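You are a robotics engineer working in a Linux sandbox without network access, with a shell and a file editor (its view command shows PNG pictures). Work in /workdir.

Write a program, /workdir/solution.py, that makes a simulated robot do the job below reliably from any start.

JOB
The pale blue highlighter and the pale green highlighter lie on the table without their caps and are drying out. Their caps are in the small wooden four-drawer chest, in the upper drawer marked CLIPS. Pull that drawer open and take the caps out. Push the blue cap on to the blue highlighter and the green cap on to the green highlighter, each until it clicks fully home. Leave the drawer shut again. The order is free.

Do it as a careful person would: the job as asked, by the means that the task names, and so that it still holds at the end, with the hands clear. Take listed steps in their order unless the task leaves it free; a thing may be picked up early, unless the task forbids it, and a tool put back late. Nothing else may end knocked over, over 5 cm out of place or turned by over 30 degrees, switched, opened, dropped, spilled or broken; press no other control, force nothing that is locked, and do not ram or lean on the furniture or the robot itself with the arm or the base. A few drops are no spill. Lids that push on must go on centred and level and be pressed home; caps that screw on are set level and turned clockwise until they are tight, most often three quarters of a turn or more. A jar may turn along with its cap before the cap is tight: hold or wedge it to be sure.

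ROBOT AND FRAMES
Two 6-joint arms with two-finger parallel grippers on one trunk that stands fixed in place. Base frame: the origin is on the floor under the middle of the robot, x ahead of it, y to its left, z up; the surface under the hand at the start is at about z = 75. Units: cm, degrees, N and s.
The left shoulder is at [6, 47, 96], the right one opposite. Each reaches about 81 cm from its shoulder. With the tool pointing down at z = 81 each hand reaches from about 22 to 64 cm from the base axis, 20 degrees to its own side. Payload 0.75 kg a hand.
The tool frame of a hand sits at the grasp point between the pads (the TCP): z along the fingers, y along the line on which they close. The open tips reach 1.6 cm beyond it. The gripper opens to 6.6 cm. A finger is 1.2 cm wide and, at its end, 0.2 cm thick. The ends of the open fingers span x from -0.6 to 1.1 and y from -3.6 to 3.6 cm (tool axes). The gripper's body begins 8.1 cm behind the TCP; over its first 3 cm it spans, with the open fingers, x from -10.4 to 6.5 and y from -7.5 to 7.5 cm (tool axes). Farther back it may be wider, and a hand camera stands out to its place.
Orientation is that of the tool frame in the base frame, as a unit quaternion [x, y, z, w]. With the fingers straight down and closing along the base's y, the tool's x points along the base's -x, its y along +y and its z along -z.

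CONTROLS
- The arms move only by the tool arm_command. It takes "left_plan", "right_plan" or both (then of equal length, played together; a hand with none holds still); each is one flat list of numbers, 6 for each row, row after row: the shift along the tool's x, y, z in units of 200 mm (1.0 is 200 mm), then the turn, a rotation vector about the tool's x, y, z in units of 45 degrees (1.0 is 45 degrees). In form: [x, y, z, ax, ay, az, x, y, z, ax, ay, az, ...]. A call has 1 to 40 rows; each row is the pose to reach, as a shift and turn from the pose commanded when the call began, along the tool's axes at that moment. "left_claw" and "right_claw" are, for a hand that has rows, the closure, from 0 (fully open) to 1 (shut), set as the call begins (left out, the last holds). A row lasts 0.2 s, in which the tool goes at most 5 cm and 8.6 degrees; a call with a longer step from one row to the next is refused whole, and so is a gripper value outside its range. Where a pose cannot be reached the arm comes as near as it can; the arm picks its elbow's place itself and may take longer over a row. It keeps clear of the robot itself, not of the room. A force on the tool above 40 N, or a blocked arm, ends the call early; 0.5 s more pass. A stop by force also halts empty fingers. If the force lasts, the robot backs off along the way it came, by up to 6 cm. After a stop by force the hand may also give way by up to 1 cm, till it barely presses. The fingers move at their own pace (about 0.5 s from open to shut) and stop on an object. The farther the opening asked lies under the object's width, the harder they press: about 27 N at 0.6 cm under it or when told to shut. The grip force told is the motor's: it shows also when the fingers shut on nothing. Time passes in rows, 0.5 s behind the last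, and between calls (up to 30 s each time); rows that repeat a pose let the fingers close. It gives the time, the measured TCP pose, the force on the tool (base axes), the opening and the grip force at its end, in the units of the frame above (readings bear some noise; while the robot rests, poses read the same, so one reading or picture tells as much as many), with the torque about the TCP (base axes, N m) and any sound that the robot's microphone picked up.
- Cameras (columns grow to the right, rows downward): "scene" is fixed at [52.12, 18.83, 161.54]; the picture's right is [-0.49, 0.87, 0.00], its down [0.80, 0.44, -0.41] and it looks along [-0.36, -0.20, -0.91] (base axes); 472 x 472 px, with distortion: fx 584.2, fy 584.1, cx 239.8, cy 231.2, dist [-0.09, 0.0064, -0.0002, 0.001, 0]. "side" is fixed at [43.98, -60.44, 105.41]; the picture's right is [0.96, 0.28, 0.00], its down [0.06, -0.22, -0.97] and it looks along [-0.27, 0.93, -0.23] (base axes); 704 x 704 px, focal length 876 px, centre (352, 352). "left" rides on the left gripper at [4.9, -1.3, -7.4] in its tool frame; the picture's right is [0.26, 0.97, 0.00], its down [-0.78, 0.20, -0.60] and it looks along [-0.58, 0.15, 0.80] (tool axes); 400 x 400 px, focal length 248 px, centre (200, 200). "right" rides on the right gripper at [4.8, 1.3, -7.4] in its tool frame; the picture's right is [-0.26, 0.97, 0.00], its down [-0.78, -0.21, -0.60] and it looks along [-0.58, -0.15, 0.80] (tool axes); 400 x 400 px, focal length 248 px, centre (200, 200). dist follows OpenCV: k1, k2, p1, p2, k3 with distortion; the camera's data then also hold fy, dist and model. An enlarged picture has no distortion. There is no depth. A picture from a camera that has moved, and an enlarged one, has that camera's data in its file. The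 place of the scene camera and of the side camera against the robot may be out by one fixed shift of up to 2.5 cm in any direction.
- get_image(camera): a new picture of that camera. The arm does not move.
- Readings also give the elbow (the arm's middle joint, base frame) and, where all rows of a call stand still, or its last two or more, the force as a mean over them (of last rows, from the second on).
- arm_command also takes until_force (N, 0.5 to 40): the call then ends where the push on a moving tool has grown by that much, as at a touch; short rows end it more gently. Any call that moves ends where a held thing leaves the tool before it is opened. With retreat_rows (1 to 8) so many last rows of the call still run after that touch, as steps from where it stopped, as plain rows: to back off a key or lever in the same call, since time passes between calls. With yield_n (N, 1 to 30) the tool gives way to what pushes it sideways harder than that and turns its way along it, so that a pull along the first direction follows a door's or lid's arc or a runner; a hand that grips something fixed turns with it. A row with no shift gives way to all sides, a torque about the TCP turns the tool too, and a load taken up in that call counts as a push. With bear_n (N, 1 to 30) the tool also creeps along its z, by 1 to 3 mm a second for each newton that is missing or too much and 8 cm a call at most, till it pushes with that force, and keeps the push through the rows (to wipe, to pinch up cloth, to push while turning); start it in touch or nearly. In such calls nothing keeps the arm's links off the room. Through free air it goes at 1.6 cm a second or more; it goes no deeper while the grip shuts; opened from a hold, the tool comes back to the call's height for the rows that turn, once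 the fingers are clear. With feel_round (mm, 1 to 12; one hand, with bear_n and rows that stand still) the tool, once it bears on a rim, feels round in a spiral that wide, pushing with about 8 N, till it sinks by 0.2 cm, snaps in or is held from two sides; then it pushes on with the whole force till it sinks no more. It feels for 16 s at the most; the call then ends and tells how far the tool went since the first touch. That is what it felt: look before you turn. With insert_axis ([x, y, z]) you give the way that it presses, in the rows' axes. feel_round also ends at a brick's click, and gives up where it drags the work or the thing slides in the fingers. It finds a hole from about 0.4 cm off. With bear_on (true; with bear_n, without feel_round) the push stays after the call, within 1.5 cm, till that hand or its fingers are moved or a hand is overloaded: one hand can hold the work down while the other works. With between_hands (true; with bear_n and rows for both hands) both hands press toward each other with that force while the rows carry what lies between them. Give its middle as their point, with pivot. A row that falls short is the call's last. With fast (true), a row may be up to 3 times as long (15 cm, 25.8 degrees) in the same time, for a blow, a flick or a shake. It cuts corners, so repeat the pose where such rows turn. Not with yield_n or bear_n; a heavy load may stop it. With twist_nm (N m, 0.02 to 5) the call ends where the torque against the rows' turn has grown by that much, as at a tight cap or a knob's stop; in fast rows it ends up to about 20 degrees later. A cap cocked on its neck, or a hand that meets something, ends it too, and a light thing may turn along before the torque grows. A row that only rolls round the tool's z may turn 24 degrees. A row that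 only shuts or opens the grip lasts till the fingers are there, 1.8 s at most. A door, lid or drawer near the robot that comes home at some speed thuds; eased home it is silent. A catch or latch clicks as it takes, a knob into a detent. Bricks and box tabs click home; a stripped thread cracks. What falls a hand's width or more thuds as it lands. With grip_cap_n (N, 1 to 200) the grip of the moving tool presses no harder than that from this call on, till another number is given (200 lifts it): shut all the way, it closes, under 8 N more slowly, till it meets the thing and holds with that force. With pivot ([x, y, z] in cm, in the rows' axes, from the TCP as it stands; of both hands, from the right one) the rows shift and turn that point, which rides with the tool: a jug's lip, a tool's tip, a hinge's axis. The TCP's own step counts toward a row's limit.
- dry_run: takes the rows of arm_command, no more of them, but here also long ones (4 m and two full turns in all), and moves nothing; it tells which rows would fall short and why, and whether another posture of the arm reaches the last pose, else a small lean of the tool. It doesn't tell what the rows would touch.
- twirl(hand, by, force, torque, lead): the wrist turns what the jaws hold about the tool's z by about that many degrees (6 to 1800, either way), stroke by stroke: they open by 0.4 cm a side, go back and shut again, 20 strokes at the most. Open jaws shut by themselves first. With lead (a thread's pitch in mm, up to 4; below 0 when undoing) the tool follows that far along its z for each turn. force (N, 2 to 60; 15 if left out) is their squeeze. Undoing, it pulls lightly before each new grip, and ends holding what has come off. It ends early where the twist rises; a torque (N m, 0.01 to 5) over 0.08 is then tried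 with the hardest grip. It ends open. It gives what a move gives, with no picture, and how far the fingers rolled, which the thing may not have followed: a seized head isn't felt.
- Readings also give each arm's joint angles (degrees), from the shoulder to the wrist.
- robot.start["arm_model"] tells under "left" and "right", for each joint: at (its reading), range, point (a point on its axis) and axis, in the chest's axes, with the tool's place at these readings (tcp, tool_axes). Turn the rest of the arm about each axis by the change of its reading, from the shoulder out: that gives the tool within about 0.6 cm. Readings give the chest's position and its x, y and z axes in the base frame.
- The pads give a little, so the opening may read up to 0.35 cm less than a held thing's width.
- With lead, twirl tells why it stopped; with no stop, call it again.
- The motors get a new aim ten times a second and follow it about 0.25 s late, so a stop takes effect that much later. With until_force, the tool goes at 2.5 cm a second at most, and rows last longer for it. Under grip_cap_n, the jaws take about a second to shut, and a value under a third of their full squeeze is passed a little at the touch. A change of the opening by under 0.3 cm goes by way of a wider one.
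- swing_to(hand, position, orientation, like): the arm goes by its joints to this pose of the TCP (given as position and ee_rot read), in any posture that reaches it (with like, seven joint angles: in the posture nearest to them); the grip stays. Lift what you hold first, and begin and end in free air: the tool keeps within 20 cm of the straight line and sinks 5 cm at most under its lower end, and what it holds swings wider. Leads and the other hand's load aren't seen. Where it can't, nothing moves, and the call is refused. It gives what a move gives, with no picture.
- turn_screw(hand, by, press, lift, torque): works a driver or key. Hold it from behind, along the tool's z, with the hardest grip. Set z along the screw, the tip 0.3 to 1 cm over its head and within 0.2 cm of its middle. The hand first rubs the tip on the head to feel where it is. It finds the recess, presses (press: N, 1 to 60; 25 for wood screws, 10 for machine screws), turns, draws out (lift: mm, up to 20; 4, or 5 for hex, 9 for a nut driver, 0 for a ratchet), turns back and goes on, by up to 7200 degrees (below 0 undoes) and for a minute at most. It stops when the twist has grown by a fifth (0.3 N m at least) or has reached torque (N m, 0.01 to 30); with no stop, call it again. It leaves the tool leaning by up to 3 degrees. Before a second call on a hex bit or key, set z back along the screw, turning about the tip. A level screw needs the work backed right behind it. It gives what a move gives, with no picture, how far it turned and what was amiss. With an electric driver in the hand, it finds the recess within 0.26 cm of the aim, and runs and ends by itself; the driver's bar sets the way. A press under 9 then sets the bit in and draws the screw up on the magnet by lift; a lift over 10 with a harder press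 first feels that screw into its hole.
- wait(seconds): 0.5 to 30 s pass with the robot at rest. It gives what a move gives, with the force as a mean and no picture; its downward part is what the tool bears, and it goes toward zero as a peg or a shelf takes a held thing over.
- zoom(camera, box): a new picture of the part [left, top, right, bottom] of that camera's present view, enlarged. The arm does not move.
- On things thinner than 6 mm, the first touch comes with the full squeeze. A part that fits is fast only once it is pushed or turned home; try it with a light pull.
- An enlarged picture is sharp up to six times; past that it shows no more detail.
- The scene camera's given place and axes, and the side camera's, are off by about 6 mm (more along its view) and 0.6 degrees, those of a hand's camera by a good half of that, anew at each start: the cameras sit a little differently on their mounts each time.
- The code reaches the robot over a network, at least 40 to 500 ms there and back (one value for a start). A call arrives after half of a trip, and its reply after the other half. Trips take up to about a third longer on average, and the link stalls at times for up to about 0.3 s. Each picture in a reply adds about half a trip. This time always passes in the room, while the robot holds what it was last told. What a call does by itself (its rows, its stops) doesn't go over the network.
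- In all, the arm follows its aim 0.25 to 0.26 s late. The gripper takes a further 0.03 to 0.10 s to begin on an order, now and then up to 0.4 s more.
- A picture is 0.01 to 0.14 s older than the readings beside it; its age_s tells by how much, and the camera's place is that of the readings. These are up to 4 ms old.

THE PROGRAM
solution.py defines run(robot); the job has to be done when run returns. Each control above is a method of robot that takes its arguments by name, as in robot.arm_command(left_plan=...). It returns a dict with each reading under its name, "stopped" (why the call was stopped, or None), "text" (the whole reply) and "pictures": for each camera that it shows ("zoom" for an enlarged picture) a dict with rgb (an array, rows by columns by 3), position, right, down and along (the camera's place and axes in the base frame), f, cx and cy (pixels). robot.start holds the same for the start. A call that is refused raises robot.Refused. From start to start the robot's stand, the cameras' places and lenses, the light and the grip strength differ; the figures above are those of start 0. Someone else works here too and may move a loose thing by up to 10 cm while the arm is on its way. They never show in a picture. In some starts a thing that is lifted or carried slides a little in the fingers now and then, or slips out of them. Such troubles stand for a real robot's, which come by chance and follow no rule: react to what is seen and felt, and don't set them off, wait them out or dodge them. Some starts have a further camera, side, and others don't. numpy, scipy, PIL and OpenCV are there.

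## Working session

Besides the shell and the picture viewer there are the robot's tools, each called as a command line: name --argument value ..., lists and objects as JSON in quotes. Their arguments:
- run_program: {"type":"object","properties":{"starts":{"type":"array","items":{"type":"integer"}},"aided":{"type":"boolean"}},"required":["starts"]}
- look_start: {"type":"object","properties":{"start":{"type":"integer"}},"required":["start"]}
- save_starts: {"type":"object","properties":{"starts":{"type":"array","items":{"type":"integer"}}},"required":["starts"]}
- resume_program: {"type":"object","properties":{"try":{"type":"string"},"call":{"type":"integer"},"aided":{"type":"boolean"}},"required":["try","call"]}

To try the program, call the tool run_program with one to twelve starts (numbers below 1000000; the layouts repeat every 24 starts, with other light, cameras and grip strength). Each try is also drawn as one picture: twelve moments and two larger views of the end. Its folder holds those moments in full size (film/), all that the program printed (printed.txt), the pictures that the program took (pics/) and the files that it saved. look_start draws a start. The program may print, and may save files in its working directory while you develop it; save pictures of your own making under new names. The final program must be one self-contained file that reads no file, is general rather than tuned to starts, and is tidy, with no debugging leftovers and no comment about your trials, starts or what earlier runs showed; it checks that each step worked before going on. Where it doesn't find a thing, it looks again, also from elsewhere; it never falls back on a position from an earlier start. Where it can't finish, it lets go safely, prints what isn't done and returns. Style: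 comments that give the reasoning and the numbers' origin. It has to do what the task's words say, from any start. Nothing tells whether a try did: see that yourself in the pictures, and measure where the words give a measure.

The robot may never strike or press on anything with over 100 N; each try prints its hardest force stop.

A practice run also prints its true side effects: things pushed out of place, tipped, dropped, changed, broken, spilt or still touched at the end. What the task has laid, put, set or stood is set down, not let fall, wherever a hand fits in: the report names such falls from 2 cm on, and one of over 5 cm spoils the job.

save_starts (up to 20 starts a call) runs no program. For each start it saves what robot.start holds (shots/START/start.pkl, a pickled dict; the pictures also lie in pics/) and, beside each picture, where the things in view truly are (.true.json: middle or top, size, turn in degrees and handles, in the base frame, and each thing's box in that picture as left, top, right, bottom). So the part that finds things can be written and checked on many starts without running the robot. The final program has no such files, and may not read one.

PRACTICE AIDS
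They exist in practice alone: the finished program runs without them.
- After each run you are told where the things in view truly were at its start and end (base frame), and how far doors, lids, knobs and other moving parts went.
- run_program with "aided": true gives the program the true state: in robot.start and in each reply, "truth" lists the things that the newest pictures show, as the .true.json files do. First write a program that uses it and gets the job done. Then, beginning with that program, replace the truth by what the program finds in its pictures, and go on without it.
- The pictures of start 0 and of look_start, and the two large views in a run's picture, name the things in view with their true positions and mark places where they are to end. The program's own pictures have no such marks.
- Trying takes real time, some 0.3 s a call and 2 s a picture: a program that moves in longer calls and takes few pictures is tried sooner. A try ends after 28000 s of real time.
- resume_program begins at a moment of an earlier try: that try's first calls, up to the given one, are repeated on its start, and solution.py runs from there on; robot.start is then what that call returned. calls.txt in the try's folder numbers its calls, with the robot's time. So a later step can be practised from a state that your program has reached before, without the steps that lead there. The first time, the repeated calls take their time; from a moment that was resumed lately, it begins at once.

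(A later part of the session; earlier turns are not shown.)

run_program --starts '[1024,1025,1026,1027,1028,1029,1030,1031,1032,1033,1034,1035]' --aided false

```text
start 1024: the program ran to its end; ended at 475 s after 312 calls; force stops 0; side effects: none; picture: runs/051_start1024/film.png
truly, at the start (base frame, cm): clips drawer middle [39.8, 10.6, 85.0], slid to 0.03 (shut 0.0, open 11.0); highlighter middle [28.0, -9.4, 75.6], turned -90.0 degrees; highlighter middle [38.0, -9.4, 75.6], turned -90.0 degrees; dial middle [41.0, 22.2, 94.8], turned to 0.0 degrees (shut 0.0, open 355.0); timer middle [41.0, 22.2, 91.7], turned -90.0 degrees; trinket dish middle [41.0, 11.7, 91.2], turned -90.0 degrees; tapes drawer middle [39.8, 22.8, 85.0], slid to 0.04 (shut 0.0, open 11.0); desk chest middle [41.0, 16.7, 82.5], turned -90.0 degrees; erasers drawer middle [39.8, 22.8, 77.8], slid to 0.0 (shut 0.0, open 11.0); badges drawer middle [39.8, 10.6, 77.8], slid to 0.0 (shut 0.0, open 11.0); zebra bookmark middle [53.3, -12.2, 76.5], turned -90.0 degrees; bird bookmark middle [55.2, -6.6, 76.5], turned -90.0 degrees; tape dispenser middle [61.0, 16.5, 78.6], turned -4.0 degrees; wrapped notebook middle [57.4, -10.1, 75.8], turned -90.0 degrees; wrapped craft mat middle [53.1, -23.9, 75.1], turned -91.0 degrees; glitter pen middle [56.8, -19.2, 75.6], turned 180.0 degrees
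truly, at the end (base frame, cm): clips drawer middle [39.6, 10.4, 85.0], slid to 0.0 (shut 0.0, open 11.0); highlighter middle [27.9, -10.9, 75.6], turned -5.0 degrees; highlighter middle [38.1, -11.0, 75.6], turned -3.0 degrees; trinket dish middle [40.8, 11.5, 91.2], turned -90.0 degrees; timer middle [40.8, 22.0, 91.7], turned -90.0 degrees; dial middle [40.8, 22.0, 94.8], turned to 0.0 degrees (shut 0.0, open 355.0); desk chest middle [40.8, 16.5, 82.5], turned -90.0 degrees; tapes drawer middle [39.6, 22.6, 85.0], slid to 0.01 (shut 0.0, open 11.0); badges drawer middle [39.6, 10.4, 77.8], slid to 0.01 (shut 0.0, open 11.0); erasers drawer middle [39.6, 22.6, 77.8], slid to 0.0 (shut 0.0, open 11.0); highlighter cap middle [28.1, -5.6, 75.6], turned 2.0 degrees; highlighter cap middle [38.3, -5.6, 75.6], turned -2.0 degrees; zebra bookmark middle [53.3, -12.2, 76.5], turned -90.0 degrees; bird bookmark middle [55.2, -6.6, 76.5], turned -90.0 degrees; wrapped notebook middle [57.4, -10.1, 75.8], turned -90.0 degrees; glitter pen middle [56.8, -19.2, 75.6], turned 180.0 degrees
truly, parts that move: clips drawer slides from 0 (shut) to 110 (open) mm: 0.3 at the start, -0 to 109.4 on the way, 0 at the end; dial turns from 0 (shut) to 355 (open) degrees: 0 at the start, 0 to 0 on the way, 0 at the end; tapes drawer slides from 0 (shut) to 110 (open) mm: 0.4 at the start, 0.1 to 0.4 on the way, 0.1 at the end; erasers drawer slides from 0 (shut) to 110 (open) mm: 0 at the start, 0 to 0.1 on the way, 0 at the end; badges drawer slides from 0 (shut) to 110 (open) mm: 0 at the start, 0 to 0.1 on the way, 0.1 at the end
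Both caps are on and the drawer is shut.

start 1025: the program ran to its end; ended at 452 s after 331 calls; force stops 0; side effects: none; picture: runs/051_start1025/film.png
truly, at the start (base frame, cm): clips drawer middle [49.8, 10.6, 85.0], slid to 0.03 (shut 0.0, open 11.0); highlighter middle [38.0, -9.4, 75.6], turned -90.0 degrees; highlighter middle [48.0, -9.4, 75.6], turned -90.0 degrees; dial middle [51.0, 22.2, 94.8], turned to 0.0 degrees (shut 0.0, open 355.0); trinket dish middle [51.0, 11.7, 91.2], turned -90.0 degrees; timer middle [51.0, 22.2, 91.7], turned -90.0 degrees; tapes drawer middle [49.8, 22.8, 85.0], slid to 0.04 (shut 0.0, open 11.0); desk chest middle [51.0, 16.7, 82.5], turned -90.0 degrees; badges drawer middle [49.8, 10.6, 77.8], slid to 0.0 (shut 0.0, open 11.0); erasers drawer middle [49.8, 22.8, 77.8], slid to 0.0 (shut 0.0, open 11.0); zebra bookmark middle [63.3, -12.2, 76.5], turned -90.0 degrees; bird bookmark middle [65.2, -6.6, 76.5], turned -90.0 degrees; wrapped craft mat middle [63.1, -23.9, 75.1], turned -91.0 degrees; wrapped notebook middle [67.4, -10.1, 75.8], turned -90.0 degrees
truly, at the end (base frame, cm): clips drawer middle [49.7, 10.6, 85.0], slid to 0.0 (shut 0.0, open 11.0); highlighter middle [37.7, -10.4, 75.6], turned -4.0 degrees; highlighter middle [48.5, -10.7, 75.6], turned -3.0 degrees; trinket dish middle [50.9, 11.7, 91.2], turned -90.0 degrees; timer middle [50.9, 22.2, 91.7], turned -90.0 degrees; dial middle [50.8, 22.2, 94.8], turned to 0.0 degrees (shut 0.0, open 355.0); desk chest middle [50.9, 16.7, 82.5], turned -90.0 degrees; tapes drawer middle [49.6, 22.8, 85.0], slid to 0.03 (shut 0.0, open 11.0); badges drawer middle [49.7, 10.6, 77.8], slid to 0.03 (shut 0.0, open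 11.0); erasers drawer middle [49.7, 22.8, 77.8], slid to 0.01 (shut 0.0, open 11.0); highlighter cap middle [38.1, -5.1, 75.6], turned -3.0 degrees; zebra bookmark middle [63.3, -12.2, 76.5], turned -90.0 degrees; bird bookmark middle [65.2, -6.6, 76.5], turned -90.0 degrees; highlighter cap middle [48.8, -5.3, 75.6], turned -2.0 degrees; wrapped notebook middle [67.4, -10.1, 75.8], turned -90.0 degrees; glitter pen middle [66.8, -19.2, 75.6], turned 180.0 degrees
truly, parts that move: clips drawer slides from 0 (shut) to 110 (open) mm: 0.3 at the start, -0 to 110 on the way, 0 at the end; dial turns from 0 (shut) to 355 (open) degrees: 0 at the start, 0 to 0 on the way, 0 at the end; tapes drawer slides from 0 (shut) to 110 (open) mm: 0.4 at the start, 0.3 to 0.4 on the way, 0.3 at the end; badges drawer slides from 0 (shut) to 110 (open) mm: 0 at the start, 0 to 0.3 on the way, 0.3 at the end; erasers drawer slides from 0 (shut) to 110 (open) mm: 0 at the start, 0 to 0.1 on the way, 0.1 at the end
Both caps are on and the drawer is shut.

start 1026: the program ran to its end; ended at 565 s after 374 calls; force stops 0; side effects: none; picture: runs/051_start1026/film.png
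truly, at the start (base frame, cm): clips drawer middle [44.7, 5.7, 85.0], slid to 0.03 (shut 0.0, open 11.0); highlighter middle [33.0, -14.3, 75.6], turned -90.0 degrees; highlighter middle [43.0, -14.3, 75.6], turned -90.0 degrees; dial middle [46.0, 17.2, 94.8], turned to 0.0 degrees (shut 0.0, open 355.0); timer middle [46.0, 17.2, 91.7], turned -90.0 degrees; tapes drawer middle [44.7, 17.9, 85.0], slid to 0.04 (shut 0.0, open 11.0); trinket dish middle [46.0, 6.8, 91.2], turned -90.0 degrees; desk chest middle [46.0, 11.7, 82.5], turned -90.0 degrees; erasers drawer middle [44.8, 17.8, 77.8], slid to 0.0 (shut 0.0, open 11.0); badges drawer middle [44.8, 5.6, 77.8], slid to 0.0 (shut 0.0, open 11.0); tape dispenser middle [66.0, 11.5, 78.6], turned -4.0 degrees; rubber stamp middle [55.0, 44.0, 78.9], turned -90.0 degrees; zebra bookmark middle [58.3, -17.1, 76.5], turned -90.0 degrees; bird bookmark middle [60.2, -11.5, 76.5], turned -90.0 degrees; wrapped craft mat middle [58.1, -28.9, 75.1], turned -91.0 degrees; wrapped notebook middle [62.4, -15.1, 75.8], turned -90.0 degrees
truly, at the end (base frame, cm): clips drawer middle [44.8, 5.6, 85.0], slid to 0.0 (shut 0.0, open 11.0); highlighter middle [32.9, -15.8, 75.6], turned -1.0 degrees; highlighter middle [43.4, -15.6, 75.6], turned 0.0 degrees; trinket dish middle [46.0, 6.8, 91.2], turned -90.0 degrees; timer middle [46.0, 17.2, 91.7], turned -90.0 degrees; dial middle [46.0, 17.2, 94.8], turned to 0.0 degrees (shut 0.0, open 355.0); desk chest middle [46.0, 11.7, 82.5], turned -90.0 degrees; badges drawer middle [44.8, 5.6, 77.8], slid to 0.05 (shut 0.0, open 11.0); tapes drawer middle [44.8, 17.8, 85.0], slid to 0.01 (shut 0.0, open 11.0); erasers drawer middle [44.8, 17.8, 77.8], slid to 0.0 (shut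 0.0, open 11.0); highlighter cap middle [32.9, -10.4, 75.6], turned 0.0 degrees; highlighter cap middle [43.3, -10.2, 75.6], turned 1.0 degrees; zebra bookmark middle [58.3, -17.1, 76.5], turned -90.0 degrees; bird bookmark middle [60.2, -11.5, 76.5], turned -90.0 degrees; wrapped notebook middle [62.4, -15.1, 75.8], turned -90.0 degrees; glitter pen middle [61.8, -24.2, 75.6], turned 180.0 degrees
truly, parts that move: clips drawer slides from 0 (shut) to 110 (open) mm: 0.3 at the start, -0 to 110 on the way, 0 at the end; dial turns from 0 (shut) to 355 (open) degrees: 0 at the start, 0 to 0 on the way, 0 at the end; tapes drawer slides from 0 (shut) to 110 (open) mm: 0.4 at the start, 0.1 to 0.4 on the way, 0.1 at the end; erasers drawer slides from 0 (shut) to 110 (open) mm: 0 at the start, 0 to 0 on the way, 0 at the end; badges drawer slides from 0 (shut) to 110 (open) mm: 0 at the start, 0 to 0.5 on the way, 0.5 at the end
Setback: the nib does not go into the cap.
Both caps are on and the drawer is shut.

start 1027: the program ran to its end; ended at 426 s after 271 calls; force stops 0; side effects: none; picture: runs/051_start1027/film.png
truly, at the start (base frame, cm): clips drawer middle [44.8, 10.6, 85.0], slid to 0.03 (shut 0.0, open 11.0); highlighter middle [33.0, -9.4, 75.6], turned -90.0 degrees; highlighter middle [43.0, -9.4, 75.6], turned -90.0 degrees; dial middle [46.0, 22.2, 94.8], turned to 0.0 degrees (shut 0.0, open 355.0); trinket dish middle [46.0, 11.7, 91.2], turned -90.0 degrees; timer middle [46.0, 22.2, 91.7], turned -90.0 degrees; tapes drawer middle [44.8, 22.8, 85.0], slid to 0.04 (shut 0.0, open 11.0); desk chest middle [46.0, 16.7, 82.5], turned -90.0 degrees; badges drawer middle [44.8, 10.6, 77.8], slid to 0.0 (shut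 0.0, open 11.0); erasers drawer middle [44.8, 22.8, 77.8], slid to 0.0 (shut 0.0, open 11.0); zebra bookmark middle [58.3, -12.2, 76.5], turned -90.0 degrees; bird bookmark middle [60.2, -6.6, 76.5], turned -90.0 degrees; wrapped craft mat middle [58.1, -23.9, 75.1], turned -91.0 degrees; glitter pen middle [61.8, -19.2, 75.6], turned 180.0 degrees; wrapped notebook middle [62.4, -10.1, 75.8], turned -90.0 degrees; bear sticky note pack middle [57.6, -33.0, 75.2], turned -90.0 degrees
truly, at the end (base frame, cm): clips drawer middle [44.8, 10.6, 85.0], slid to 0.0 (shut 0.0, open 11.0); highlighter middle [33.4, -10.6, 75.6], turned -1.0 degrees; highlighter middle [42.8, -10.5, 75.6], turned 0.0 degrees; trinket dish middle [46.0, 11.7, 91.2], turned -90.0 degrees; timer middle [45.9, 22.2, 91.7], turned -90.0 degrees; dial middle [45.9, 22.2, 94.8], turned to 0.0 degrees (shut 0.0, open 355.0); desk chest middle [45.9, 16.7, 82.5], turned -90.0 degrees; tapes drawer middle [44.7, 22.8, 85.0], slid to 0.04 (shut 0.0, open 11.0); badges drawer middle [44.8, 10.6, 77.8], slid to 0.0 (shut 0.0, open 11.0); erasers drawer middle [44.8, 22.8, 77.8], slid to 0.02 (shut 0.0, open 11.0); highlighter cap middle [33.5, -5.3, 75.6], turned -1.0 degrees; zebra bookmark middle [58.3, -12.2, 76.5], turned -90.0 degrees; highlighter cap middle [42.8, -5.2, 75.6], turned 0.0 degrees; bird bookmark middle [60.2, -6.6, 76.5], turned -90.0 degrees; wrapped notebook middle [62.4, -10.1, 75.8], turned -90.0 degrees; glitter pen middle [61.8, -19.2, 75.6], turned 180.0 degrees
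truly, parts that move: clips drawer slides from 0 (shut) to 110 (open) mm: 0.3 at the start, -0 to 108.1 on the way, 0 at the end; dial turns from 0 (shut) to 355 (open) degrees: 0 at the start, 0 to 0 on the way, 0 at the end; tapes drawer slides from 0 (shut) to 110 (open) mm: 0.4 at the start, 0.4 to 0.4 on the way, 0.4 at the end; badges drawer slides from 0 (shut) to 110 (open) mm: 0 at the start, 0 to 0 on the way, 0 at the end; erasers drawer slides from 0 (shut) to 110 (open) mm: 0 at the start, 0 to 0.2 on the way, 0.2 at the end
Both caps are on and the drawer is shut.

start 1028: the program ran to its end; ended at 416 s after 292 calls; force stops 0; side effects: none; picture: runs/051_start1028/film.png
truly, at the start (base frame, cm): clips drawer middle [44.8, 15.6, 85.0], slid to 0.03 (shut 0.0, open 11.0); highlighter middle [33.0, -4.4, 75.6], turned -90.0 degrees; highlighter middle [43.0, -4.4, 75.6], turned -90.0 degrees; dial middle [46.0, 27.2, 94.8], turned to 0.0 degrees (shut 0.0, open 355.0); timer middle [46.0, 27.2, 91.7], turned -90.0 degrees; trinket dish middle [46.0, 16.7, 91.2], turned -90.0 degrees; tapes drawer middle [44.8, 27.8, 85.0], slid to 0.04 (shut 0.0, open 11.0); desk chest middle [46.0, 21.7, 82.5], turned -90.0 degrees; erasers drawer middle [44.8, 27.8, 77.8], slid to 0.0 (shut 0.0, open 11.0); badges drawer middle [44.8, 15.6, 77.8], slid to 0.0 (shut 0.0, open 11.0); tape dispenser middle [66.0, 21.5, 78.6], turned -4.0 degrees; ink pad middle [75.0, 31.6, 75.8], turned -90.0 degrees; bird bookmark middle [60.2, -1.6, 76.5], turned -90.0 degrees; zebra bookmark middle [58.3, -7.2, 76.5], turned -90.0 degrees; ink pad middle [75.0, 43.2, 75.8], turned -90.0 degrees; wrapped notebook middle [62.4, -5.1, 75.8], turned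 -90.0 degrees
truly, at the end (base frame, cm): clips drawer middle [44.9, 15.5, 85.0], slid to 0.0 (shut 0.0, open 11.0); highlighter middle [32.7, -5.5, 75.6], turned -4.0 degrees; highlighter middle [42.6, -5.8, 75.6], turned -2.0 degrees; trinket dish middle [46.1, 16.7, 91.2], turned -89.0 degrees; timer middle [46.0, 27.2, 91.7], turned -89.0 degrees; dial middle [46.0, 27.2, 94.8], turned to 0.0 degrees (shut 0.0, open 355.0); desk chest middle [46.0, 21.6, 82.5], turned -89.0 degrees; tapes drawer middle [44.8, 27.7, 85.0], slid to 0.03 (shut 0.0, open 11.0); badges drawer middle [44.9, 15.5, 77.8], slid to 0.01 (shut 0.0, open 11.0); erasers drawer middle [44.8, 27.7, 77.8], slid to 0.0 (shut 0.0, open 11.0); highlighter cap middle [33.0, -0.2, 75.6], turned -2.0 degrees; zebra bookmark middle [58.3, -7.2, 76.5], turned -90.0 degrees; highlighter cap middle [42.8, -0.4, 75.6], turned -1.0 degrees; bird bookmark middle [60.2, -1.6, 76.5], turned -90.0 degrees; wrapped notebook middle [62.4, -5.1, 75.8], turned -90.0 degrees; glitter pen middle [61.8, -14.2, 75.6], turned 180.0 degrees
truly, parts that move: clips drawer slides from 0 (shut) to 110 (open) mm: 0.3 at the start, -0 to 110 on the way, 0 at the end; dial turns from 0 (shut) to 355 (open) degrees: 0 at the start, 0 to 0 on the way, 0 at the end; tapes drawer slides from 0 (shut) to 110 (open) mm: 0.4 at the start, 0.3 to 0.4 on the way, 0.3 at the end; erasers drawer slides from 0 (shut) to 110 (open) mm: 0 at the start, 0 to 0.1 on the way, 0 at the end; badges drawer slides from 0 (shut) to 110 (open) mm: 0 at the start, 0 to 0.1 on the way, 0.1 at the end
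Setback: it is no longer where it was seen.
Both caps are on and the drawer is shut.

start 1029: the program ran to its end; ended at 427 s after 289 calls; force stops 0; side effects: none; picture: runs/051_start1029/film.png
truly, at the start (base frame, cm): clips drawer middle [39.8, 10.6, 85.0], slid to 0.03 (shut 0.0, open 11.0); highlighter middle [28.0, -9.4, 75.6], turned -90.0 degrees; highlighter middle [38.0, -9.4, 75.6], turned -90.0 degrees; trinket dish middle [41.0, 11.7, 91.2], turned -90.0 degrees; dial middle [41.0, 22.2, 94.8], turned to 0.0 degrees (shut 0.0, open 355.0); timer middle [41.0, 22.2, 91.7], turned -90.0 degrees; tapes drawer middle [39.8, 22.8, 85.0], slid to 0.04 (shut 0.0, open 11.0); desk chest middle [41.0, 16.7, 82.5], turned -90.0 degrees; badges drawer middle [39.8, 10.6, 77.8], slid to 0.0 (shut 0.0, open 11.0); erasers drawer middle [39.8, 22.8, 77.8], slid to 0.0 (shut 0.0, open 11.0); tape dispenser middle [61.0, 16.5, 78.6], turned -4.0 degrees; bird bookmark middle [55.2, -6.6, 76.5], turned -90.0 degrees; zebra bookmark middle [53.3, -12.2, 76.5], turned -90.0 degrees; wrapped notebook middle [57.4, -10.1, 75.8], turned -90.0 degrees; wrapped craft mat middle [53.1, -23.9, 75.1], turned -91.0 degrees
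truly, at the end (base frame, cm): clips drawer middle [39.7, 10.6, 85.0], slid to 0.0 (shut 0.0, open 11.0); highlighter middle [27.9, -10.9, 75.6], turned -1.0 degrees; highlighter middle [38.2, -10.4, 75.6], turned -1.0 degrees; trinket dish middle [40.8, 11.7, 91.2], turned -90.0 degrees; timer middle [40.9, 22.2, 91.7], turned -90.0 degrees; dial middle [40.9, 22.2, 94.8], turned to 0.0 degrees (shut 0.0, open 355.0); desk chest middle [40.9, 16.7, 82.5], turned -90.0 degrees; tapes drawer middle [39.7, 22.8, 85.0], slid to 0.04 (shut 0.0, open 11.0); badges drawer middle [39.7, 10.6, 77.8], slid to 0.01 (shut 0.0, open 11.0); erasers drawer middle [39.7, 22.8, 77.8], slid to 0.01 (shut 0.0, open 11.0); highlighter cap middle [27.9, -5.5, 75.6], turned 0.0 degrees; highlighter cap middle [38.2, -5.0, 75.6], turned 0.0 degrees; zebra bookmark middle [53.3, -12.2, 76.5], turned -90.0 degrees; bird bookmark middle [55.2, -6.6, 76.5], turned -90.0 degrees; wrapped notebook middle [57.4, -10.1, 75.8], turned -90.0 degrees; glitter pen middle [56.8, -19.2, 75.6], turned 180.0 degrees
truly, parts that move: clips drawer slides from 0 (shut) to 110 (open) mm: 0.3 at the start, -0 to 110 on the way, 0 at the end; dial turns from 0 (shut) to 355 (open) degrees: 0 at the start, 0 to 0 on the way, 0 at the end; tapes drawer slides from 0 (shut) to 110 (open) mm: 0.4 at the start, 0.3 to 0.4 on the way, 0.4 at the end; badges drawer slides from 0 (shut) to 110 (open) mm: 0 at the start, 0 to 0.1 on the way, 0.1 at the end; erasers drawer slides from 0 (shut) to 110 (open) mm: 0 at the start, 0 to 0.1 on the way, 0.1 at the end
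Both caps are on and the drawer is shut.

start 1030: the program ran to its end; ended at 445 s after 306 calls; force stops 0; side effects: none; picture: runs/051_start1030/film.png
truly, at the start (base frame, cm): clips drawer middle [49.7, 10.7, 85.0], slid to 0.03 (shut 0.0, open 11.0); highlighter middle [38.0, -9.3, 75.6], turned -90.0 degrees; highlighter middle [48.0, -9.3, 75.6], turned -90.0 degrees; dial middle [51.0, 22.2, 94.8], turned to 0.0 degrees (shut 0.0, open 355.0); timer middle [51.0, 22.2, 91.7], turned -90.0 degrees; trinket dish middle [51.0, 11.8, 91.2], turned -90.0 degrees; tapes drawer middle [49.7, 22.9, 85.0], slid to 0.04 (shut 0.0, open 11.0); desk chest middle [51.0, 16.7, 82.5], turned -90.0 degrees; erasers drawer middle [49.8, 22.8, 77.8], slid to 0.0 (shut 0.0, open 11.0); badges drawer middle [49.8, 10.6, 77.8], slid to 0.0 (shut 0.0, open 11.0); tape dispenser middle [71.0, 16.5, 78.6], turned -4.0 degrees
truly, at the end (base frame, cm): clips drawer middle [49.7, 10.6, 85.0], slid to 0.0 (shut 0.0, open 11.0); highlighter middle [38.1, -11.1, 75.6], turned -3.0 degrees; highlighter middle [48.3, -10.8, 75.6], turned -2.0 degrees; trinket dish middle [50.9, 11.7, 91.2], turned -90.0 degrees; timer middle [51.0, 22.1, 91.7], turned -90.0 degrees; dial middle [50.9, 22.1, 94.8], turned to 0.0 degrees (shut 0.0, open 355.0); desk chest middle [50.9, 16.7, 82.5], turned -90.0 degrees; badges drawer middle [49.7, 10.6, 77.8], slid to 0.02 (shut 0.0, open 11.0); tapes drawer middle [49.7, 22.8, 85.0], slid to 0.03 (shut 0.0, open 11.0); highlighter cap middle [38.4, -5.7, 75.6], turned 178.0 degrees; erasers drawer middle [49.7, 22.8, 77.8], slid to 0.01 (shut 0.0, open 11.0); highlighter cap middle [48.4, -5.4, 75.6], turned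 -1.0 degrees; zebra bookmark middle [63.3, -12.1, 76.5], turned -90.0 degrees; bird bookmark middle [65.2, -6.5, 76.5], turned -90.0 degrees; wrapped craft mat middle [63.1, -23.9, 75.1], turned -91.0 degrees; wrapped notebook middle [67.4, -10.1, 75.8], turned -90.0 degrees
truly, parts that move: clips drawer slides from 0 (shut) to 110 (open) mm: 0.3 at the start, -0 to 110 on the way, 0 at the end; dial turns from 0 (shut) to 355 (open) degrees: 0 at the start, 0 to 0 on the way, 0 at the end; tapes drawer slides from 0 (shut) to 110 (open) mm: 0.4 at the start, 0.3 to 0.4 on the way, 0.3 at the end; erasers drawer slides from 0 (shut) to 110 (open) mm: 0 at the start, 0 to 0.1 on the way, 0.1 at the end; badges drawer slides from 0 (shut) to 110 (open) mm: 0 at the start, 0 to 0.2 on the way, 0.2 at the end
Both caps are on and the drawer is shut.

start 1031: the program ran to its end; ended at 489 s after 312 calls; force stops 0; side effects: none; picture: runs/051_start1031/film.png
truly, at the start (base frame, cm): clips drawer middle [44.8, 5.6, 85.0], slid to 0.03 (shut 0.0, open 11.0); highlighter middle [33.0, -14.4, 75.6], turned -90.0 degrees; highlighter middle [43.0, -14.4, 75.6], turned -90.0 degrees; dial middle [46.0, 17.2, 94.8], turned to 0.0 degrees (shut 0.0, open 355.0); trinket dish middle [46.0, 6.7, 91.2], turned -90.0 degrees; timer middle [46.0, 17.2, 91.7], turned -90.0 degrees; tapes drawer middle [44.7, 17.8, 85.0], slid to 0.04 (shut 0.0, open 11.0); desk chest middle [46.0, 11.7, 82.5], turned -90.0 degrees; badges drawer middle [44.8, 5.6, 77.8], slid to 0.0 (shut 0.0, open 11.0); erasers drawer middle [44.8, 17.8, 77.8], slid to 0.0 (shut 0.0, open 11.0); tape dispenser middle [66.0, 11.5, 78.6], turned -4.0 degrees; bird bookmark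 middle [60.2, -11.6, 76.5], turned -90.0 degrees; zebra bookmark middle [58.3, -17.2, 76.5], turned -90.0 degrees; wrapped craft mat middle [58.1, -28.9, 75.1], turned -91.0 degrees; wrapped notebook middle [62.4, -15.1, 75.8], turned -90.0 degrees
truly, at the end (base frame, cm): clips drawer middle [44.7, 5.6, 85.0], slid to 0.0 (shut 0.0, open 11.0); highlighter middle [33.5, -15.5, 75.6], turned -2.0 degrees; highlighter middle [43.3, -15.5, 75.6], turned -2.0 degrees; trinket dish middle [45.9, 6.7, 91.2], turned -90.0 degrees; timer middle [45.9, 17.2, 91.7], turned -90.0 degrees; dial middle [45.9, 17.2, 94.8], turned to 0.0 degrees (shut 0.0, open 355.0); desk chest middle [45.9, 11.7, 82.5], turned -90.0 degrees; tapes drawer middle [44.7, 17.8, 85.0], slid to 0.03 (shut 0.0, open 11.0); badges drawer middle [44.7, 5.6, 77.8], slid to 0.01 (shut 0.0, open 11.0); erasers drawer middle [44.7, 17.8, 77.8], slid to 0.0 (shut 0.0, open 11.0); highlighter cap middle [33.7, -10.2, 75.6], turned -1.0 degrees; zebra bookmark middle [58.3, -17.2, 76.5], turned -90.0 degrees; highlighter cap middle [43.4, -10.1, 75.6], turned -1.0 degrees; bird bookmark middle [60.2, -11.6, 76.5], turned -90.0 degrees; wrapped notebook middle [62.4, -15.1, 75.8], turned -90.0 degrees; glitter pen middle [61.8, -24.2, 75.6], turned 180.0 degrees
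truly, parts that move: clips drawer slides from 0 (shut) to 110 (open) mm: 0.3 at the start, -0 to 109.4 on the way, 0 at the end; dial turns from 0 (shut) to 355 (open) degrees: 0 at the start, 0 to 0 on the way, 0 at the end; tapes drawer slides from 0 (shut) to 110 (open) mm: 0.4 at the start, 0.3 to 0.4 on the way, 0.3 at the end; badges drawer slides from 0 (shut) to 110 (open) mm: 0 at the start, 0 to 0.1 on the way, 0.1 at the end; erasers drawer slides from 0 (shut) to 110 (open) mm: 0 at the start, 0 to 0.1 on the way, 0 at the end
Both caps are on and the drawer is shut.

start 1032: the program ran to its end; ended at 411 s after 273 calls; force stops 0; side effects: none; picture: runs/051_start1032/film.png
truly, at the start (base frame, cm): clips drawer middle [44.8, 15.6, 85.0], slid to 0.03 (shut 0.0, open 11.0); highlighter middle [33.0, -4.4, 75.6], turned -90.0 degrees; highlighter middle [43.0, -4.4, 75.6], turned -90.0 degrees; dial middle [46.0, 27.2, 94.8], turned to 0.0 degrees (shut 0.0, open 355.0); trinket dish middle [46.0, 16.7, 91.2], turned -90.0 degrees; timer middle [46.0, 27.2, 91.7], turned -90.0 degrees; tapes drawer middle [44.8, 27.8, 85.0], slid to 0.04 (shut 0.0, open 11.0); desk chest middle [46.0, 21.7, 82.5], turned -90.0 degrees; badges drawer middle [44.8, 15.6, 77.8], slid to 0.0 (shut 0.0, open 11.0); erasers drawer middle [44.8, 27.8, 77.8], slid to 0.0 (shut 0.0, open 11.0); zebra bookmark middle [58.3, -7.2, 76.5], turned -90.0 degrees; bird bookmark middle [60.2, -1.6, 76.5], turned -90.0 degrees; wrapped craft mat middle [58.1, -18.9, 75.1], turned -91.0 degrees; wrapped notebook middle [62.4, -5.1, 75.8], turned -90.0 degrees; glitter pen middle [61.8, -14.2, 75.6], turned 180.0 degrees; tape dispenser middle [66.0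, 21.5, 78.6], turned -4.0 degrees
truly, at the end (base frame, cm): clips drawer middle [44.7, 15.7, 85.0], slid to 0.0 (shut 0.0, open 11.0); highlighter middle [33.1, -6.0, 75.6], turned -2.0 degrees; highlighter middle [43.1, -5.6, 75.6], turned -2.0 degrees; trinket dish middle [45.9, 16.8, 91.2], turned -90.0 degrees; timer middle [45.9, 27.3, 91.7], turned -90.0 degrees; dial middle [45.9, 27.3, 94.8], turned to 0.0 degrees (shut 0.0, open 355.0); desk chest middle [45.9, 21.8, 82.5], turned -90.0 degrees; tapes drawer middle [44.7, 27.9, 85.0], slid to 0.05 (shut 0.0, open 11.0); badges drawer middle [44.7, 15.7, 77.8], slid to 0.01 (shut 0.0, open 11.0); erasers drawer middle [44.8, 27.9, 77.8], slid to 0.02 (shut 0.0, open 11.0); highlighter cap middle [33.3, -0.7, 75.6], turned -1.0 degrees; highlighter cap middle [43.2, -0.2, 75.6], turned 0.0 degrees; zebra bookmark middle [58.3, -7.2, 76.5], turned -90.0 degrees; bird bookmark middle [60.2, -1.6, 76.5], turned -90.0 degrees; wrapped notebook middle [62.4, -5.1, 75.8], turned -90.0 degrees; glitter pen middle [61.8, -14.2, 75.6], turned 180.0 degrees
truly, parts that move: clips drawer slides from 0 (shut) to 110 (open) mm: 0.3 at the start, -0 to 110 on the way, 0 at the end; dial turns from 0 (shut) to 355 (open) degrees: 0 at the start, 0 to 0 on the way, 0 at the end; tapes drawer slides from 0 (shut) to 110 (open) mm: 0.4 at the start, 0.4 to 0.5 on the way, 0.5 at the end; badges drawer slides from 0 (shut) to 110 (open) mm: 0 at the start, 0 to 0.1 on the way, 0.1 at the end; erasers drawer slides from 0 (shut) to 110 (open) mm: 0 at the start, 0 to 0.2 on the way, 0.2 at the end
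Both caps are on and the drawer is shut.

start 1033: the program ran to its end; ended at 422 s after 294 calls; force stops 0; side effects: none; picture: runs/051_start1033/film.png
truly, at the start (base frame, cm): clips drawer middle [39.8, 10.6, 85.0], slid to 0.03 (shut 0.0, open 11.0); highlighter middle [28.0, -9.4, 75.6], turned -90.0 degrees; highlighter middle [38.0, -9.4, 75.6], turned -90.0 degrees; dial middle [41.0, 22.2, 94.8], turned to 0.0 degrees (shut 0.0, open 355.0); trinket dish middle [41.0, 11.7, 91.2], turned -90.0 degrees; timer middle [41.0, 22.2, 91.7], turned -90.0 degrees; tapes drawer middle [39.8, 22.8, 85.0], slid to 0.04 (shut 0.0, open 11.0); desk chest middle [41.0, 16.7, 82.5], turned -90.0 degrees; badges drawer middle [39.8, 10.6, 77.8], slid to 0.0 (shut 0.0, open 11.0); erasers drawer middle [39.8, 22.8, 77.8], slid to 0.0 (shut 0.0, open 11.0); zebra bookmark middle [53.3, -12.2, 76.5], turned -90.0 degrees; bird bookmark middle [55.2, -6.6, 76.5], turned -90.0 degrees; wrapped notebook middle [57.4, -10.1, 75.8], turned -90.0 degrees; wrapped craft mat middle [53.1, -23.9, 75.1], turned -91.0 degrees; glitter pen middle [56.8, -19.2, 75.6], turned 180.0 degrees; pencil middle [59.2, -18.2, 75.4], turned -180.0 degrees
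truly, at the end (base frame, cm): clips drawer middle [39.5, 10.7, 85.0], slid to 0.0 (shut 0.0, open 11.0); highlighter middle [28.2, -10.9, 75.6], turned 0.0 degrees; highlighter middle [37.8, -10.6, 75.6], turned -1.0 degrees; trinket dish middle [40.7, 11.8, 91.2], turned -90.0 degrees; timer middle [40.8, 22.2, 91.7], turned -90.0 degrees; dial middle [40.7, 22.2, 94.8], turned to 0.0 degrees (shut 0.0, open 355.0); desk chest middle [40.7, 16.8, 82.5], turned -90.0 degrees; tapes drawer middle [39.5, 22.9, 85.0], slid to 0.04 (shut 0.0, open 11.0); badges drawer middle [39.5, 10.7, 77.8], slid to 0.0 (shut 0.0, open 11.0); erasers drawer middle [39.6, 22.9, 77.8], slid to 0.02 (shut 0.0, open 11.0); highlighter cap middle [28.2, -5.5, 75.6], turned 0.0 degrees; highlighter cap middle [37.9, -5.2, 75.6], turned 0.0 degrees; zebra bookmark middle [53.3, -12.2, 76.5], turned -90.0 degrees; bird bookmark middle [55.2, -6.6, 76.5], turned -90.0 degrees; wrapped notebook middle [57.4, -10.1, 75.8], turned -90.0 degrees; glitter pen middle [56.8, -19.2, 75.6], turned 180.0 degrees
truly, parts that move: clips drawer slides from 0 (shut) to 110 (open) mm: 0.3 at the start, -0 to 110 on the way, 0 at the end; dial turns from 0 (shut) to 355 (open) degrees: 0 at the start, 0 to 0 on the way, 0 at the end; tapes drawer slides from 0 (shut) to 110 (open) mm: 0.4 at the start, 0.3 to 0.4 on the way, 0.4 at the end; badges drawer slides from 0 (shut) to 110 (open) mm: 0 at the start, 0 to 0.1 on the way, 0 at the end; erasers drawer slides from 0 (shut) to 110 (open) mm: 0 at the start, 0 to 0.2 on the way, 0.2 at the end
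Setback: it is no longer where it was seen.
Both caps are on and the drawer is shut.

start 1034: the program ran to its end; ended at 466 s after 286 calls; force stops 0; side effects: none; picture: runs/051_start1034/film.png
truly, at the start (base frame, cm): clips drawer middle [49.7, 10.7, 85.0], slid to 0.03 (shut 0.0, open 11.0); highlighter middle [38.0, -9.3, 75.6], turned -90.0 degrees; highlighter middle [48.0, -9.3, 75.6], turned -90.0 degrees; dial middle [51.0, 22.2, 94.8], turned to 0.0 degrees (shut 0.0, open 355.0); timer middle [51.0, 22.2, 91.7], turned -90.0 degrees; trinket dish middle [51.0, 11.8, 91.2], turned -90.0 degrees; tapes drawer middle [49.7, 22.9, 85.0], slid to 0.04 (shut 0.0, open 11.0); desk chest middle [51.0, 16.7, 82.5], turned -90.0 degrees; badges drawer middle [49.8, 10.6, 77.8], slid to 0.0 (shut 0.0, open 11.0); erasers drawer middle [49.8, 22.8, 77.8], slid to 0.0 (shut 0.0, open 11.0); zebra bookmark middle [63.3, -12.1, 76.5], turned -90.0 degrees; bird bookmark middle [65.2, -6.5, 76.5], turned -90.0 degrees; wrapped craft mat middle [63.1, -23.9, 75.1], turned -91.0 degrees; wrapped notebook middle [67.4, -10.1, 75.8], turned -90.0 degrees; glitter pen middle [66.8, -19.2, 75.6], turned 180.0 degrees
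truly, at the end (base frame, cm): clips drawer middle [49.9, 10.5, 85.0], slid to 0.0 (shut 0.0, open 11.0); highlighter middle [38.1, -10.5, 75.6], turned 5.0 degrees; highlighter middle [47.9, -10.1, 75.6], turned -175.0 degrees; trinket dish middle [51.1, 11.6, 91.2], turned -89.0 degrees; timer middle [50.9, 22.1, 91.7], turned -89.0 degrees; dial middle [50.9, 22.1, 94.8], turned to 0.0 degrees (shut 0.0, open 355.0); desk chest middle [51.0, 16.6, 82.5], turned -89.0 degrees; tapes drawer middle [49.7, 22.7, 85.0], slid to 0.05 (shut 0.0, open 11.0); badges drawer middle [49.9, 10.5, 77.8], slid to 0.0 (shut 0.0, open 11.0); erasers drawer middle [49.7, 22.7, 77.8], slid to 0.02 (shut 0.0, open 11.0); highlighter cap middle [37.5, -5.2, 75.6], turned 9.0 degrees; highlighter cap middle [47.6, -4.7, 75.6], turned -178.0 degrees; zebra bookmark middle [63.3, -12.1, 76.5], turned -90.0 degrees; bird bookmark middle [65.2, -6.5, 76.5], turned -90.0 degrees; wrapped notebook middle [67.4, -10.1, 75.8], turned -90.0 degrees; glitter pen middle [66.8, -19.2, 75.6], turned 180.0 degrees
truly, parts that move: clips drawer slides from 0 (shut) to 110 (open) mm: 0.3 at the start, -0 to 110 on the way, 0 at the end; dial turns from 0 (shut) to 355 (open) degrees: 0 at the start, 0 to 0 on the way, 0 at the end; tapes drawer slides from 0 (shut) to 110 (open) mm: 0.4 at the start, 0.4 to 0.5 on the way, 0.5 at the end; badges drawer slides from 0 (shut) to 110 (open) mm: 0 at the start, 0 to 0 on the way, 0 at the end; erasers drawer slides from 0 (shut) to 110 (open) mm: 0 at the start, 0 to 0.2 on the way, 0.2 at the end
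Both caps are on and the drawer is shut.

start 1035: the program ran to its end; ended at 571 s after 316 calls; force stops 0; side effects: none; picture: runs/051_start1035/film.png
truly, at the start (base frame, cm): clips drawer middle [44.8, 5.6, 85.0], slid to 0.03 (shut 0.0, open 11.0); highlighter middle [33.0, -14.4, 75.6], turned -90.0 degrees; highlighter middle [43.0, -14.4, 75.6], turned -90.0 degrees; dial middle [46.0, 17.2, 94.8], turned to 0.0 degrees (shut 0.0, open 355.0); timer middle [46.0, 17.2, 91.7], turned -90.0 degrees; trinket dish middle [46.0, 6.7, 91.2], turned -90.0 degrees; tapes drawer middle [44.7, 17.8, 85.0], slid to 0.04 (shut 0.0, open 11.0); desk chest middle [46.0, 11.7, 82.5], turned -90.0 degrees; erasers drawer middle [44.8, 17.8, 77.8], slid to 0.0 (shut 0.0, open 11.0); badges drawer middle [44.8, 5.6, 77.8], slid to 0.0 (shut 0.0, open 11.0); zebra bookmark middle [58.3, -17.2, 76.5], turned -90.0 degrees; wrapped craft mat middle [58.1, -28.9, 75.1], turned -91.0 degrees; bird bookmark middle [60.2, -11.6, 76.5], turned -90.0 degrees; glitter pen middle [61.8, -24.2, 75.6], turned 180.0 degrees; wrapped notebook middle [62.4, -15.1, 75.8], turned -90.0 degrees; bear sticky note pack middle [57.6, -38.0, 75.2], turned -90.0 degrees
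truly, at the end (base frame, cm): clips drawer middle [44.8, 5.6, 85.0], slid to 0.0 (shut 0.0, open 11.0); highlighter middle [33.0, -15.8, 75.6], turned -2.0 degrees; highlighter middle [42.9, -16.1, 75.6], turned 0.0 degrees; trinket dish middle [46.0, 6.8, 91.2], turned -90.0 degrees; timer middle [46.0, 17.2, 91.7], turned -90.0 degrees; dial middle [46.0, 17.2, 94.8], turned to 0.0 degrees (shut 0.0, open 355.0); desk chest middle [46.0, 11.7, 82.5], turned -90.0 degrees; tapes drawer middle [44.8, 17.8, 85.0], slid to 0.04 (shut 0.0, open 11.0); badges drawer middle [44.8, 5.6, 77.8], slid to 0.0 (shut 0.0, open 11.0); erasers drawer middle [44.8, 17.8, 77.8], slid to 0.0 (shut 0.0, open 11.0); highlighter cap middle [33.2, -10.4, 75.6], turned -1.0 degrees; zebra bookmark middle [58.3, -17.2, 76.5], turned -90.0 degrees; highlighter cap middle [42.9, -10.8, 75.6], turned 0.0 degrees; bird bookmark middle [60.2, -11.6, 76.5], turned -90.0 degrees; wrapped notebook middle [62.4, -15.1, 75.8], turned -90.0 degrees; glitter pen middle [61.8, -24.2, 75.6], turned 180.0 degrees
truly, parts that move: clips drawer slides from 0 (shut) to 110 (open) mm: 0.3 at the start, -0 to 109.8 on the way, 0 at the end; dial turns from 0 (shut) to 355 (open) degrees: 0 at the start, 0 to 0 on the way, 0 at the end; tapes drawer slides from 0 (shut) to 110 (open) mm: 0.4 at the start, 0.3 to 0.4 on the way, 0.4 at the end; erasers drawer slides from 0 (shut) to 110 (open) mm: 0 at the start, 0 to 0 on the way, 0 at the end; badges drawer slides from 0 (shut) to 110 (open) mm: 0 at the start, 0 to 0 on the way, 0 at the end
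Setback: the cameras have lost sight of pen or cap.
Setback: it is no longer where it was seen.
Both caps are on and the drawer is shut.
```

```bash
cd /workdir; cat dev/laid.py; python3 dev/laid.py 051
```

```text
# crops of both laid pens out of the program's own last look at each
import sys,glob,json,re,numpy as np,cv2
sys.path.insert(0,'/workdir/dev')
import importlib.util
sp=importlib.util.spec_from_file_location('S','/workdir/dev/final_036.py'); S=importlib.util.module_from_spec(sp); sp.loader.exec_module(S)
rows=[]
for d in sorted(glob.glob(f'/workdir/runs/{sys.argv[1]}_start*')):
    fs=sorted(glob.glob(d+'/pics/*_right.png'))[3:]
    got={}
    for f in fs:
        j=json.load(open(f[:-3]+'json')); j['rgb']=cv2.imread(f)[...,::-1]; p=S.Picture(j)
        if p.frame[2,3]<100: continue
        for t in S.on_table(p):
            if t.shape is S.CAPPED and t.share>.8:
                c='blue' if t.tint>-0.07 else 'green'
                a=t.frame[:3,2]*np.sign(t.frame[1,2]); b=np.cross(S.Z,a)
                u,v=np.meshgrid(np.linspace(-7.5,7.5,480),np.linspace(-1.3,1.3,82))
                im=p.resample(p.rgb,t.middle+u[...,None]*a+v[...,None]*b)
                got[c]=np.clip(im*200/np.percentile(im,95),0,255).astype(np.uint8)[...,::-1]
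    r=np.ascontiguousarray(np.hstack([got.get(c,np.zeros((82,480,3),np.uint8)) for c in('blue','green')]))
    cv2.putText(r,d.split('start')[1],(2,12),0,.45,(0,255,255),1); rows.append(r)
cv2.imwrite('/workdir/pics/m.png',np.vstack(rows))
```

View /workdir/pics/m.png

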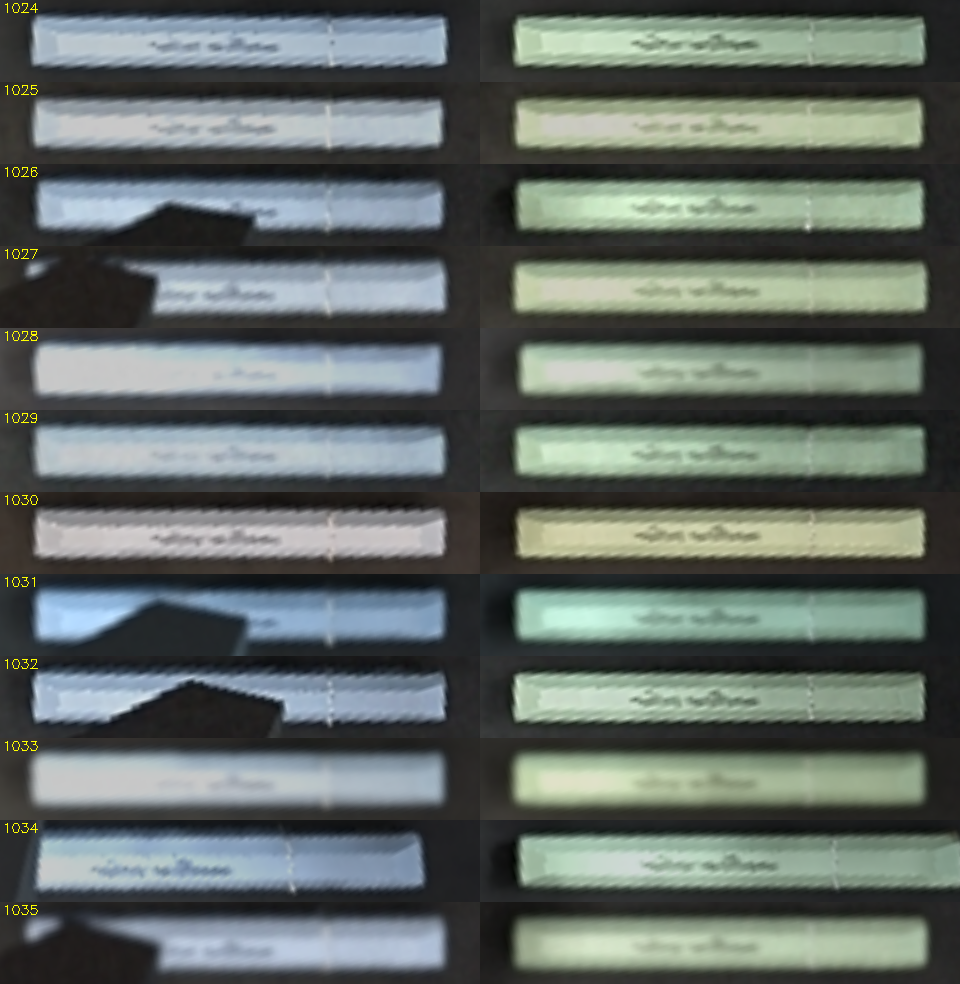

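View /workdir/runs/051_start1034/film.png

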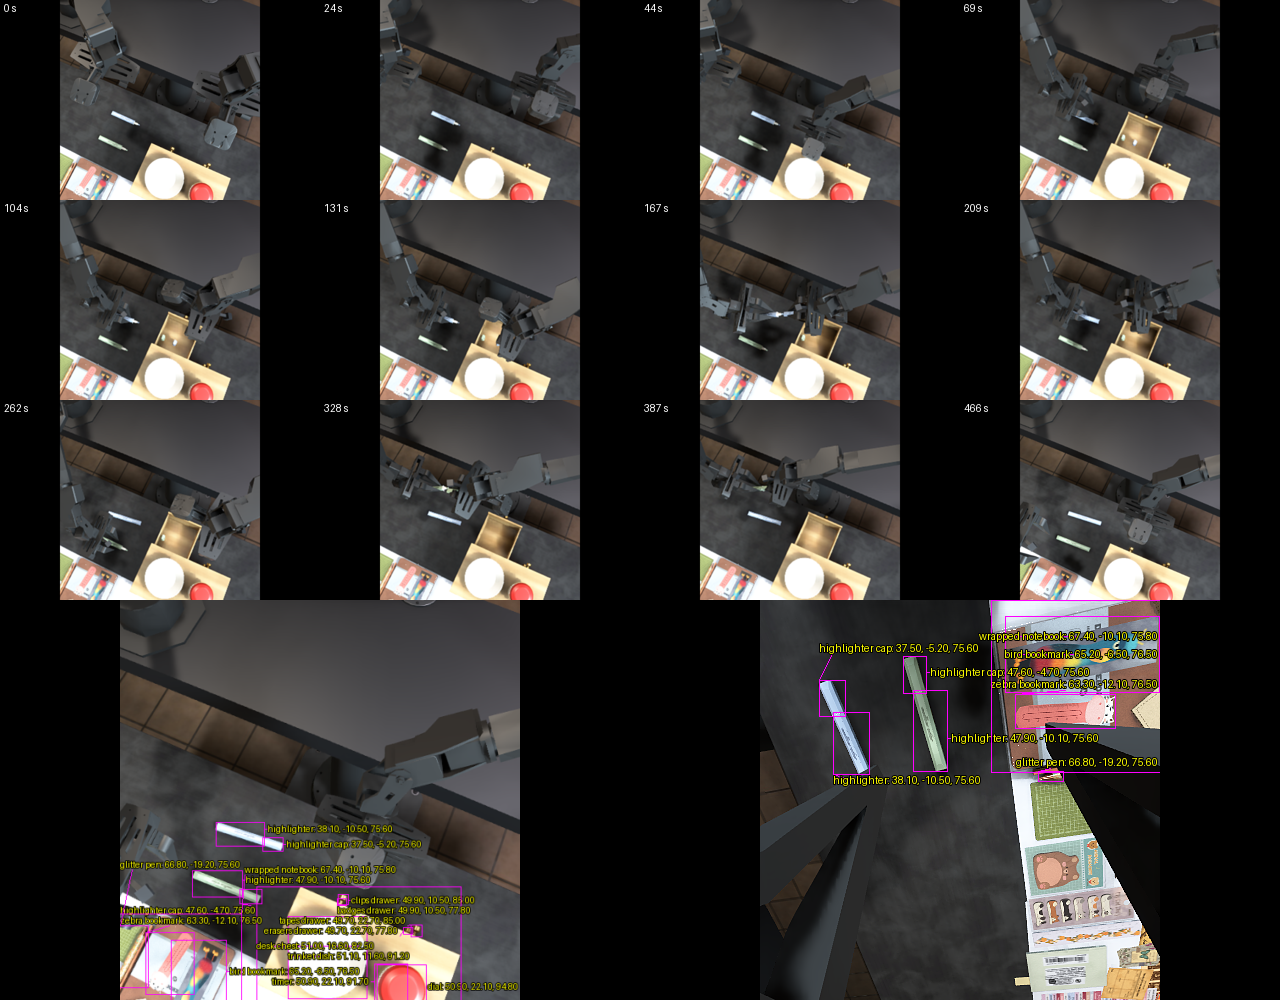

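```bash
cd /workdir; ls runs/051_start1034 runs/051_start1034/film; ls runs/051_start1034/pics/*.png | tail -20; for s in 1026 1028 1033 1035; do echo $s; cat runs/051_start$s/printed.txt; done; grep -il "thud\|crack\|pop" runs/051_start*/calls.txt; head -5 runs/051_start1034/calls.txt; cat dev/t100.py
```

```text
runs/051_start1034:
calls.txt
film
film.png
pics
printed.txt
solution.py

runs/051_start1034/film:
00_0s.png
01_24s.png
02_44s.png
03_69s.png
04_104s.png
05_131s.png
06_167s.png
07_209s.png
08_262s.png
09_328s.png
10_387s.png
11_466s.png
runs/051_start1034/pics/250_zoom.png
runs/051_start1034/pics/253_zoom.png
runs/051_start1034/pics/254_zoom.png
runs/051_start1034/pics/257_zoom.png
runs/051_start1034/pics/258_zoom.png
runs/051_start1034/pics/263_zoom.png
runs/051_start1034/pics/264_zoom.png
runs/051_start1034/pics/268_zoom.png
runs/051_start1034/pics/269_zoom.png
runs/051_start1034/pics/272_zoom.png
runs/051_start1034/pics/273_zoom.png
runs/051_start1034/pics/280_zoom.png
runs/051_start1034/pics/281_zoom.png
runs/051_start1034/pics/291_zoom.png
runs/051_start1034/pics/304_right.png
runs/051_start1034/pics/308_left.png
runs/051_start1034/pics/311_left.png
runs/051_start1034/pics/314_left.png
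runs/051_start1034/pics/317_left.png
runs/051_start1034/pics/326_left.png
1026
Setback: the nib does not go into the cap.
Both caps are on and the drawer is shut.
1028
Setback: it is no longer where it was seen.
Both caps are on and the drawer is shut.
1033
Setback: it is no longer where it was seen.
Both caps are on and the drawer is shut.
1035
Setback: the cameras have lost sight of pen or cap.
Setback: it is no longer where it was seen.
Both caps are on and the drawer is shut.
1 1.9 s arm_command
2 3.6 s arm_command
3 4.9 s wait
4 5.2 s get_image
5 7.2 s arm_command
# where the pens lay in each overview picture of unaided runs (as the arm reads it)
import sys,glob,json,numpy as np,cv2
import importlib.util
sp=importlib.util.spec_from_file_location('S','/workdir/dev/final_036.py'); S=importlib.util.module_from_spec(sp); sp.loader.exec_module(S)
for d in sys.argv[1:]:
    print(d)
    for f in sorted(glob.glob('/workdir/runs/'+d+'/pics/*_right.png'))[3:]:
        j=json.load(open(f[:-3]+'json')); j['rgb']=cv2.imread(f)[...,::-1]; p=S.Picture(j)
        if p.frame[2,3]<100: continue
        print('  ',f[-13:],[('B' if t.tint>-0.07 else 'G', 'capped' if t.shape is S.CAPPED else 'pen', np.round(t.frame[:2,3],1).tolist(), round(S.heading(t.frame[:3,2]))) for t in S.on_table(p) if t.shape is not S.CAP and t.share>.8])
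```

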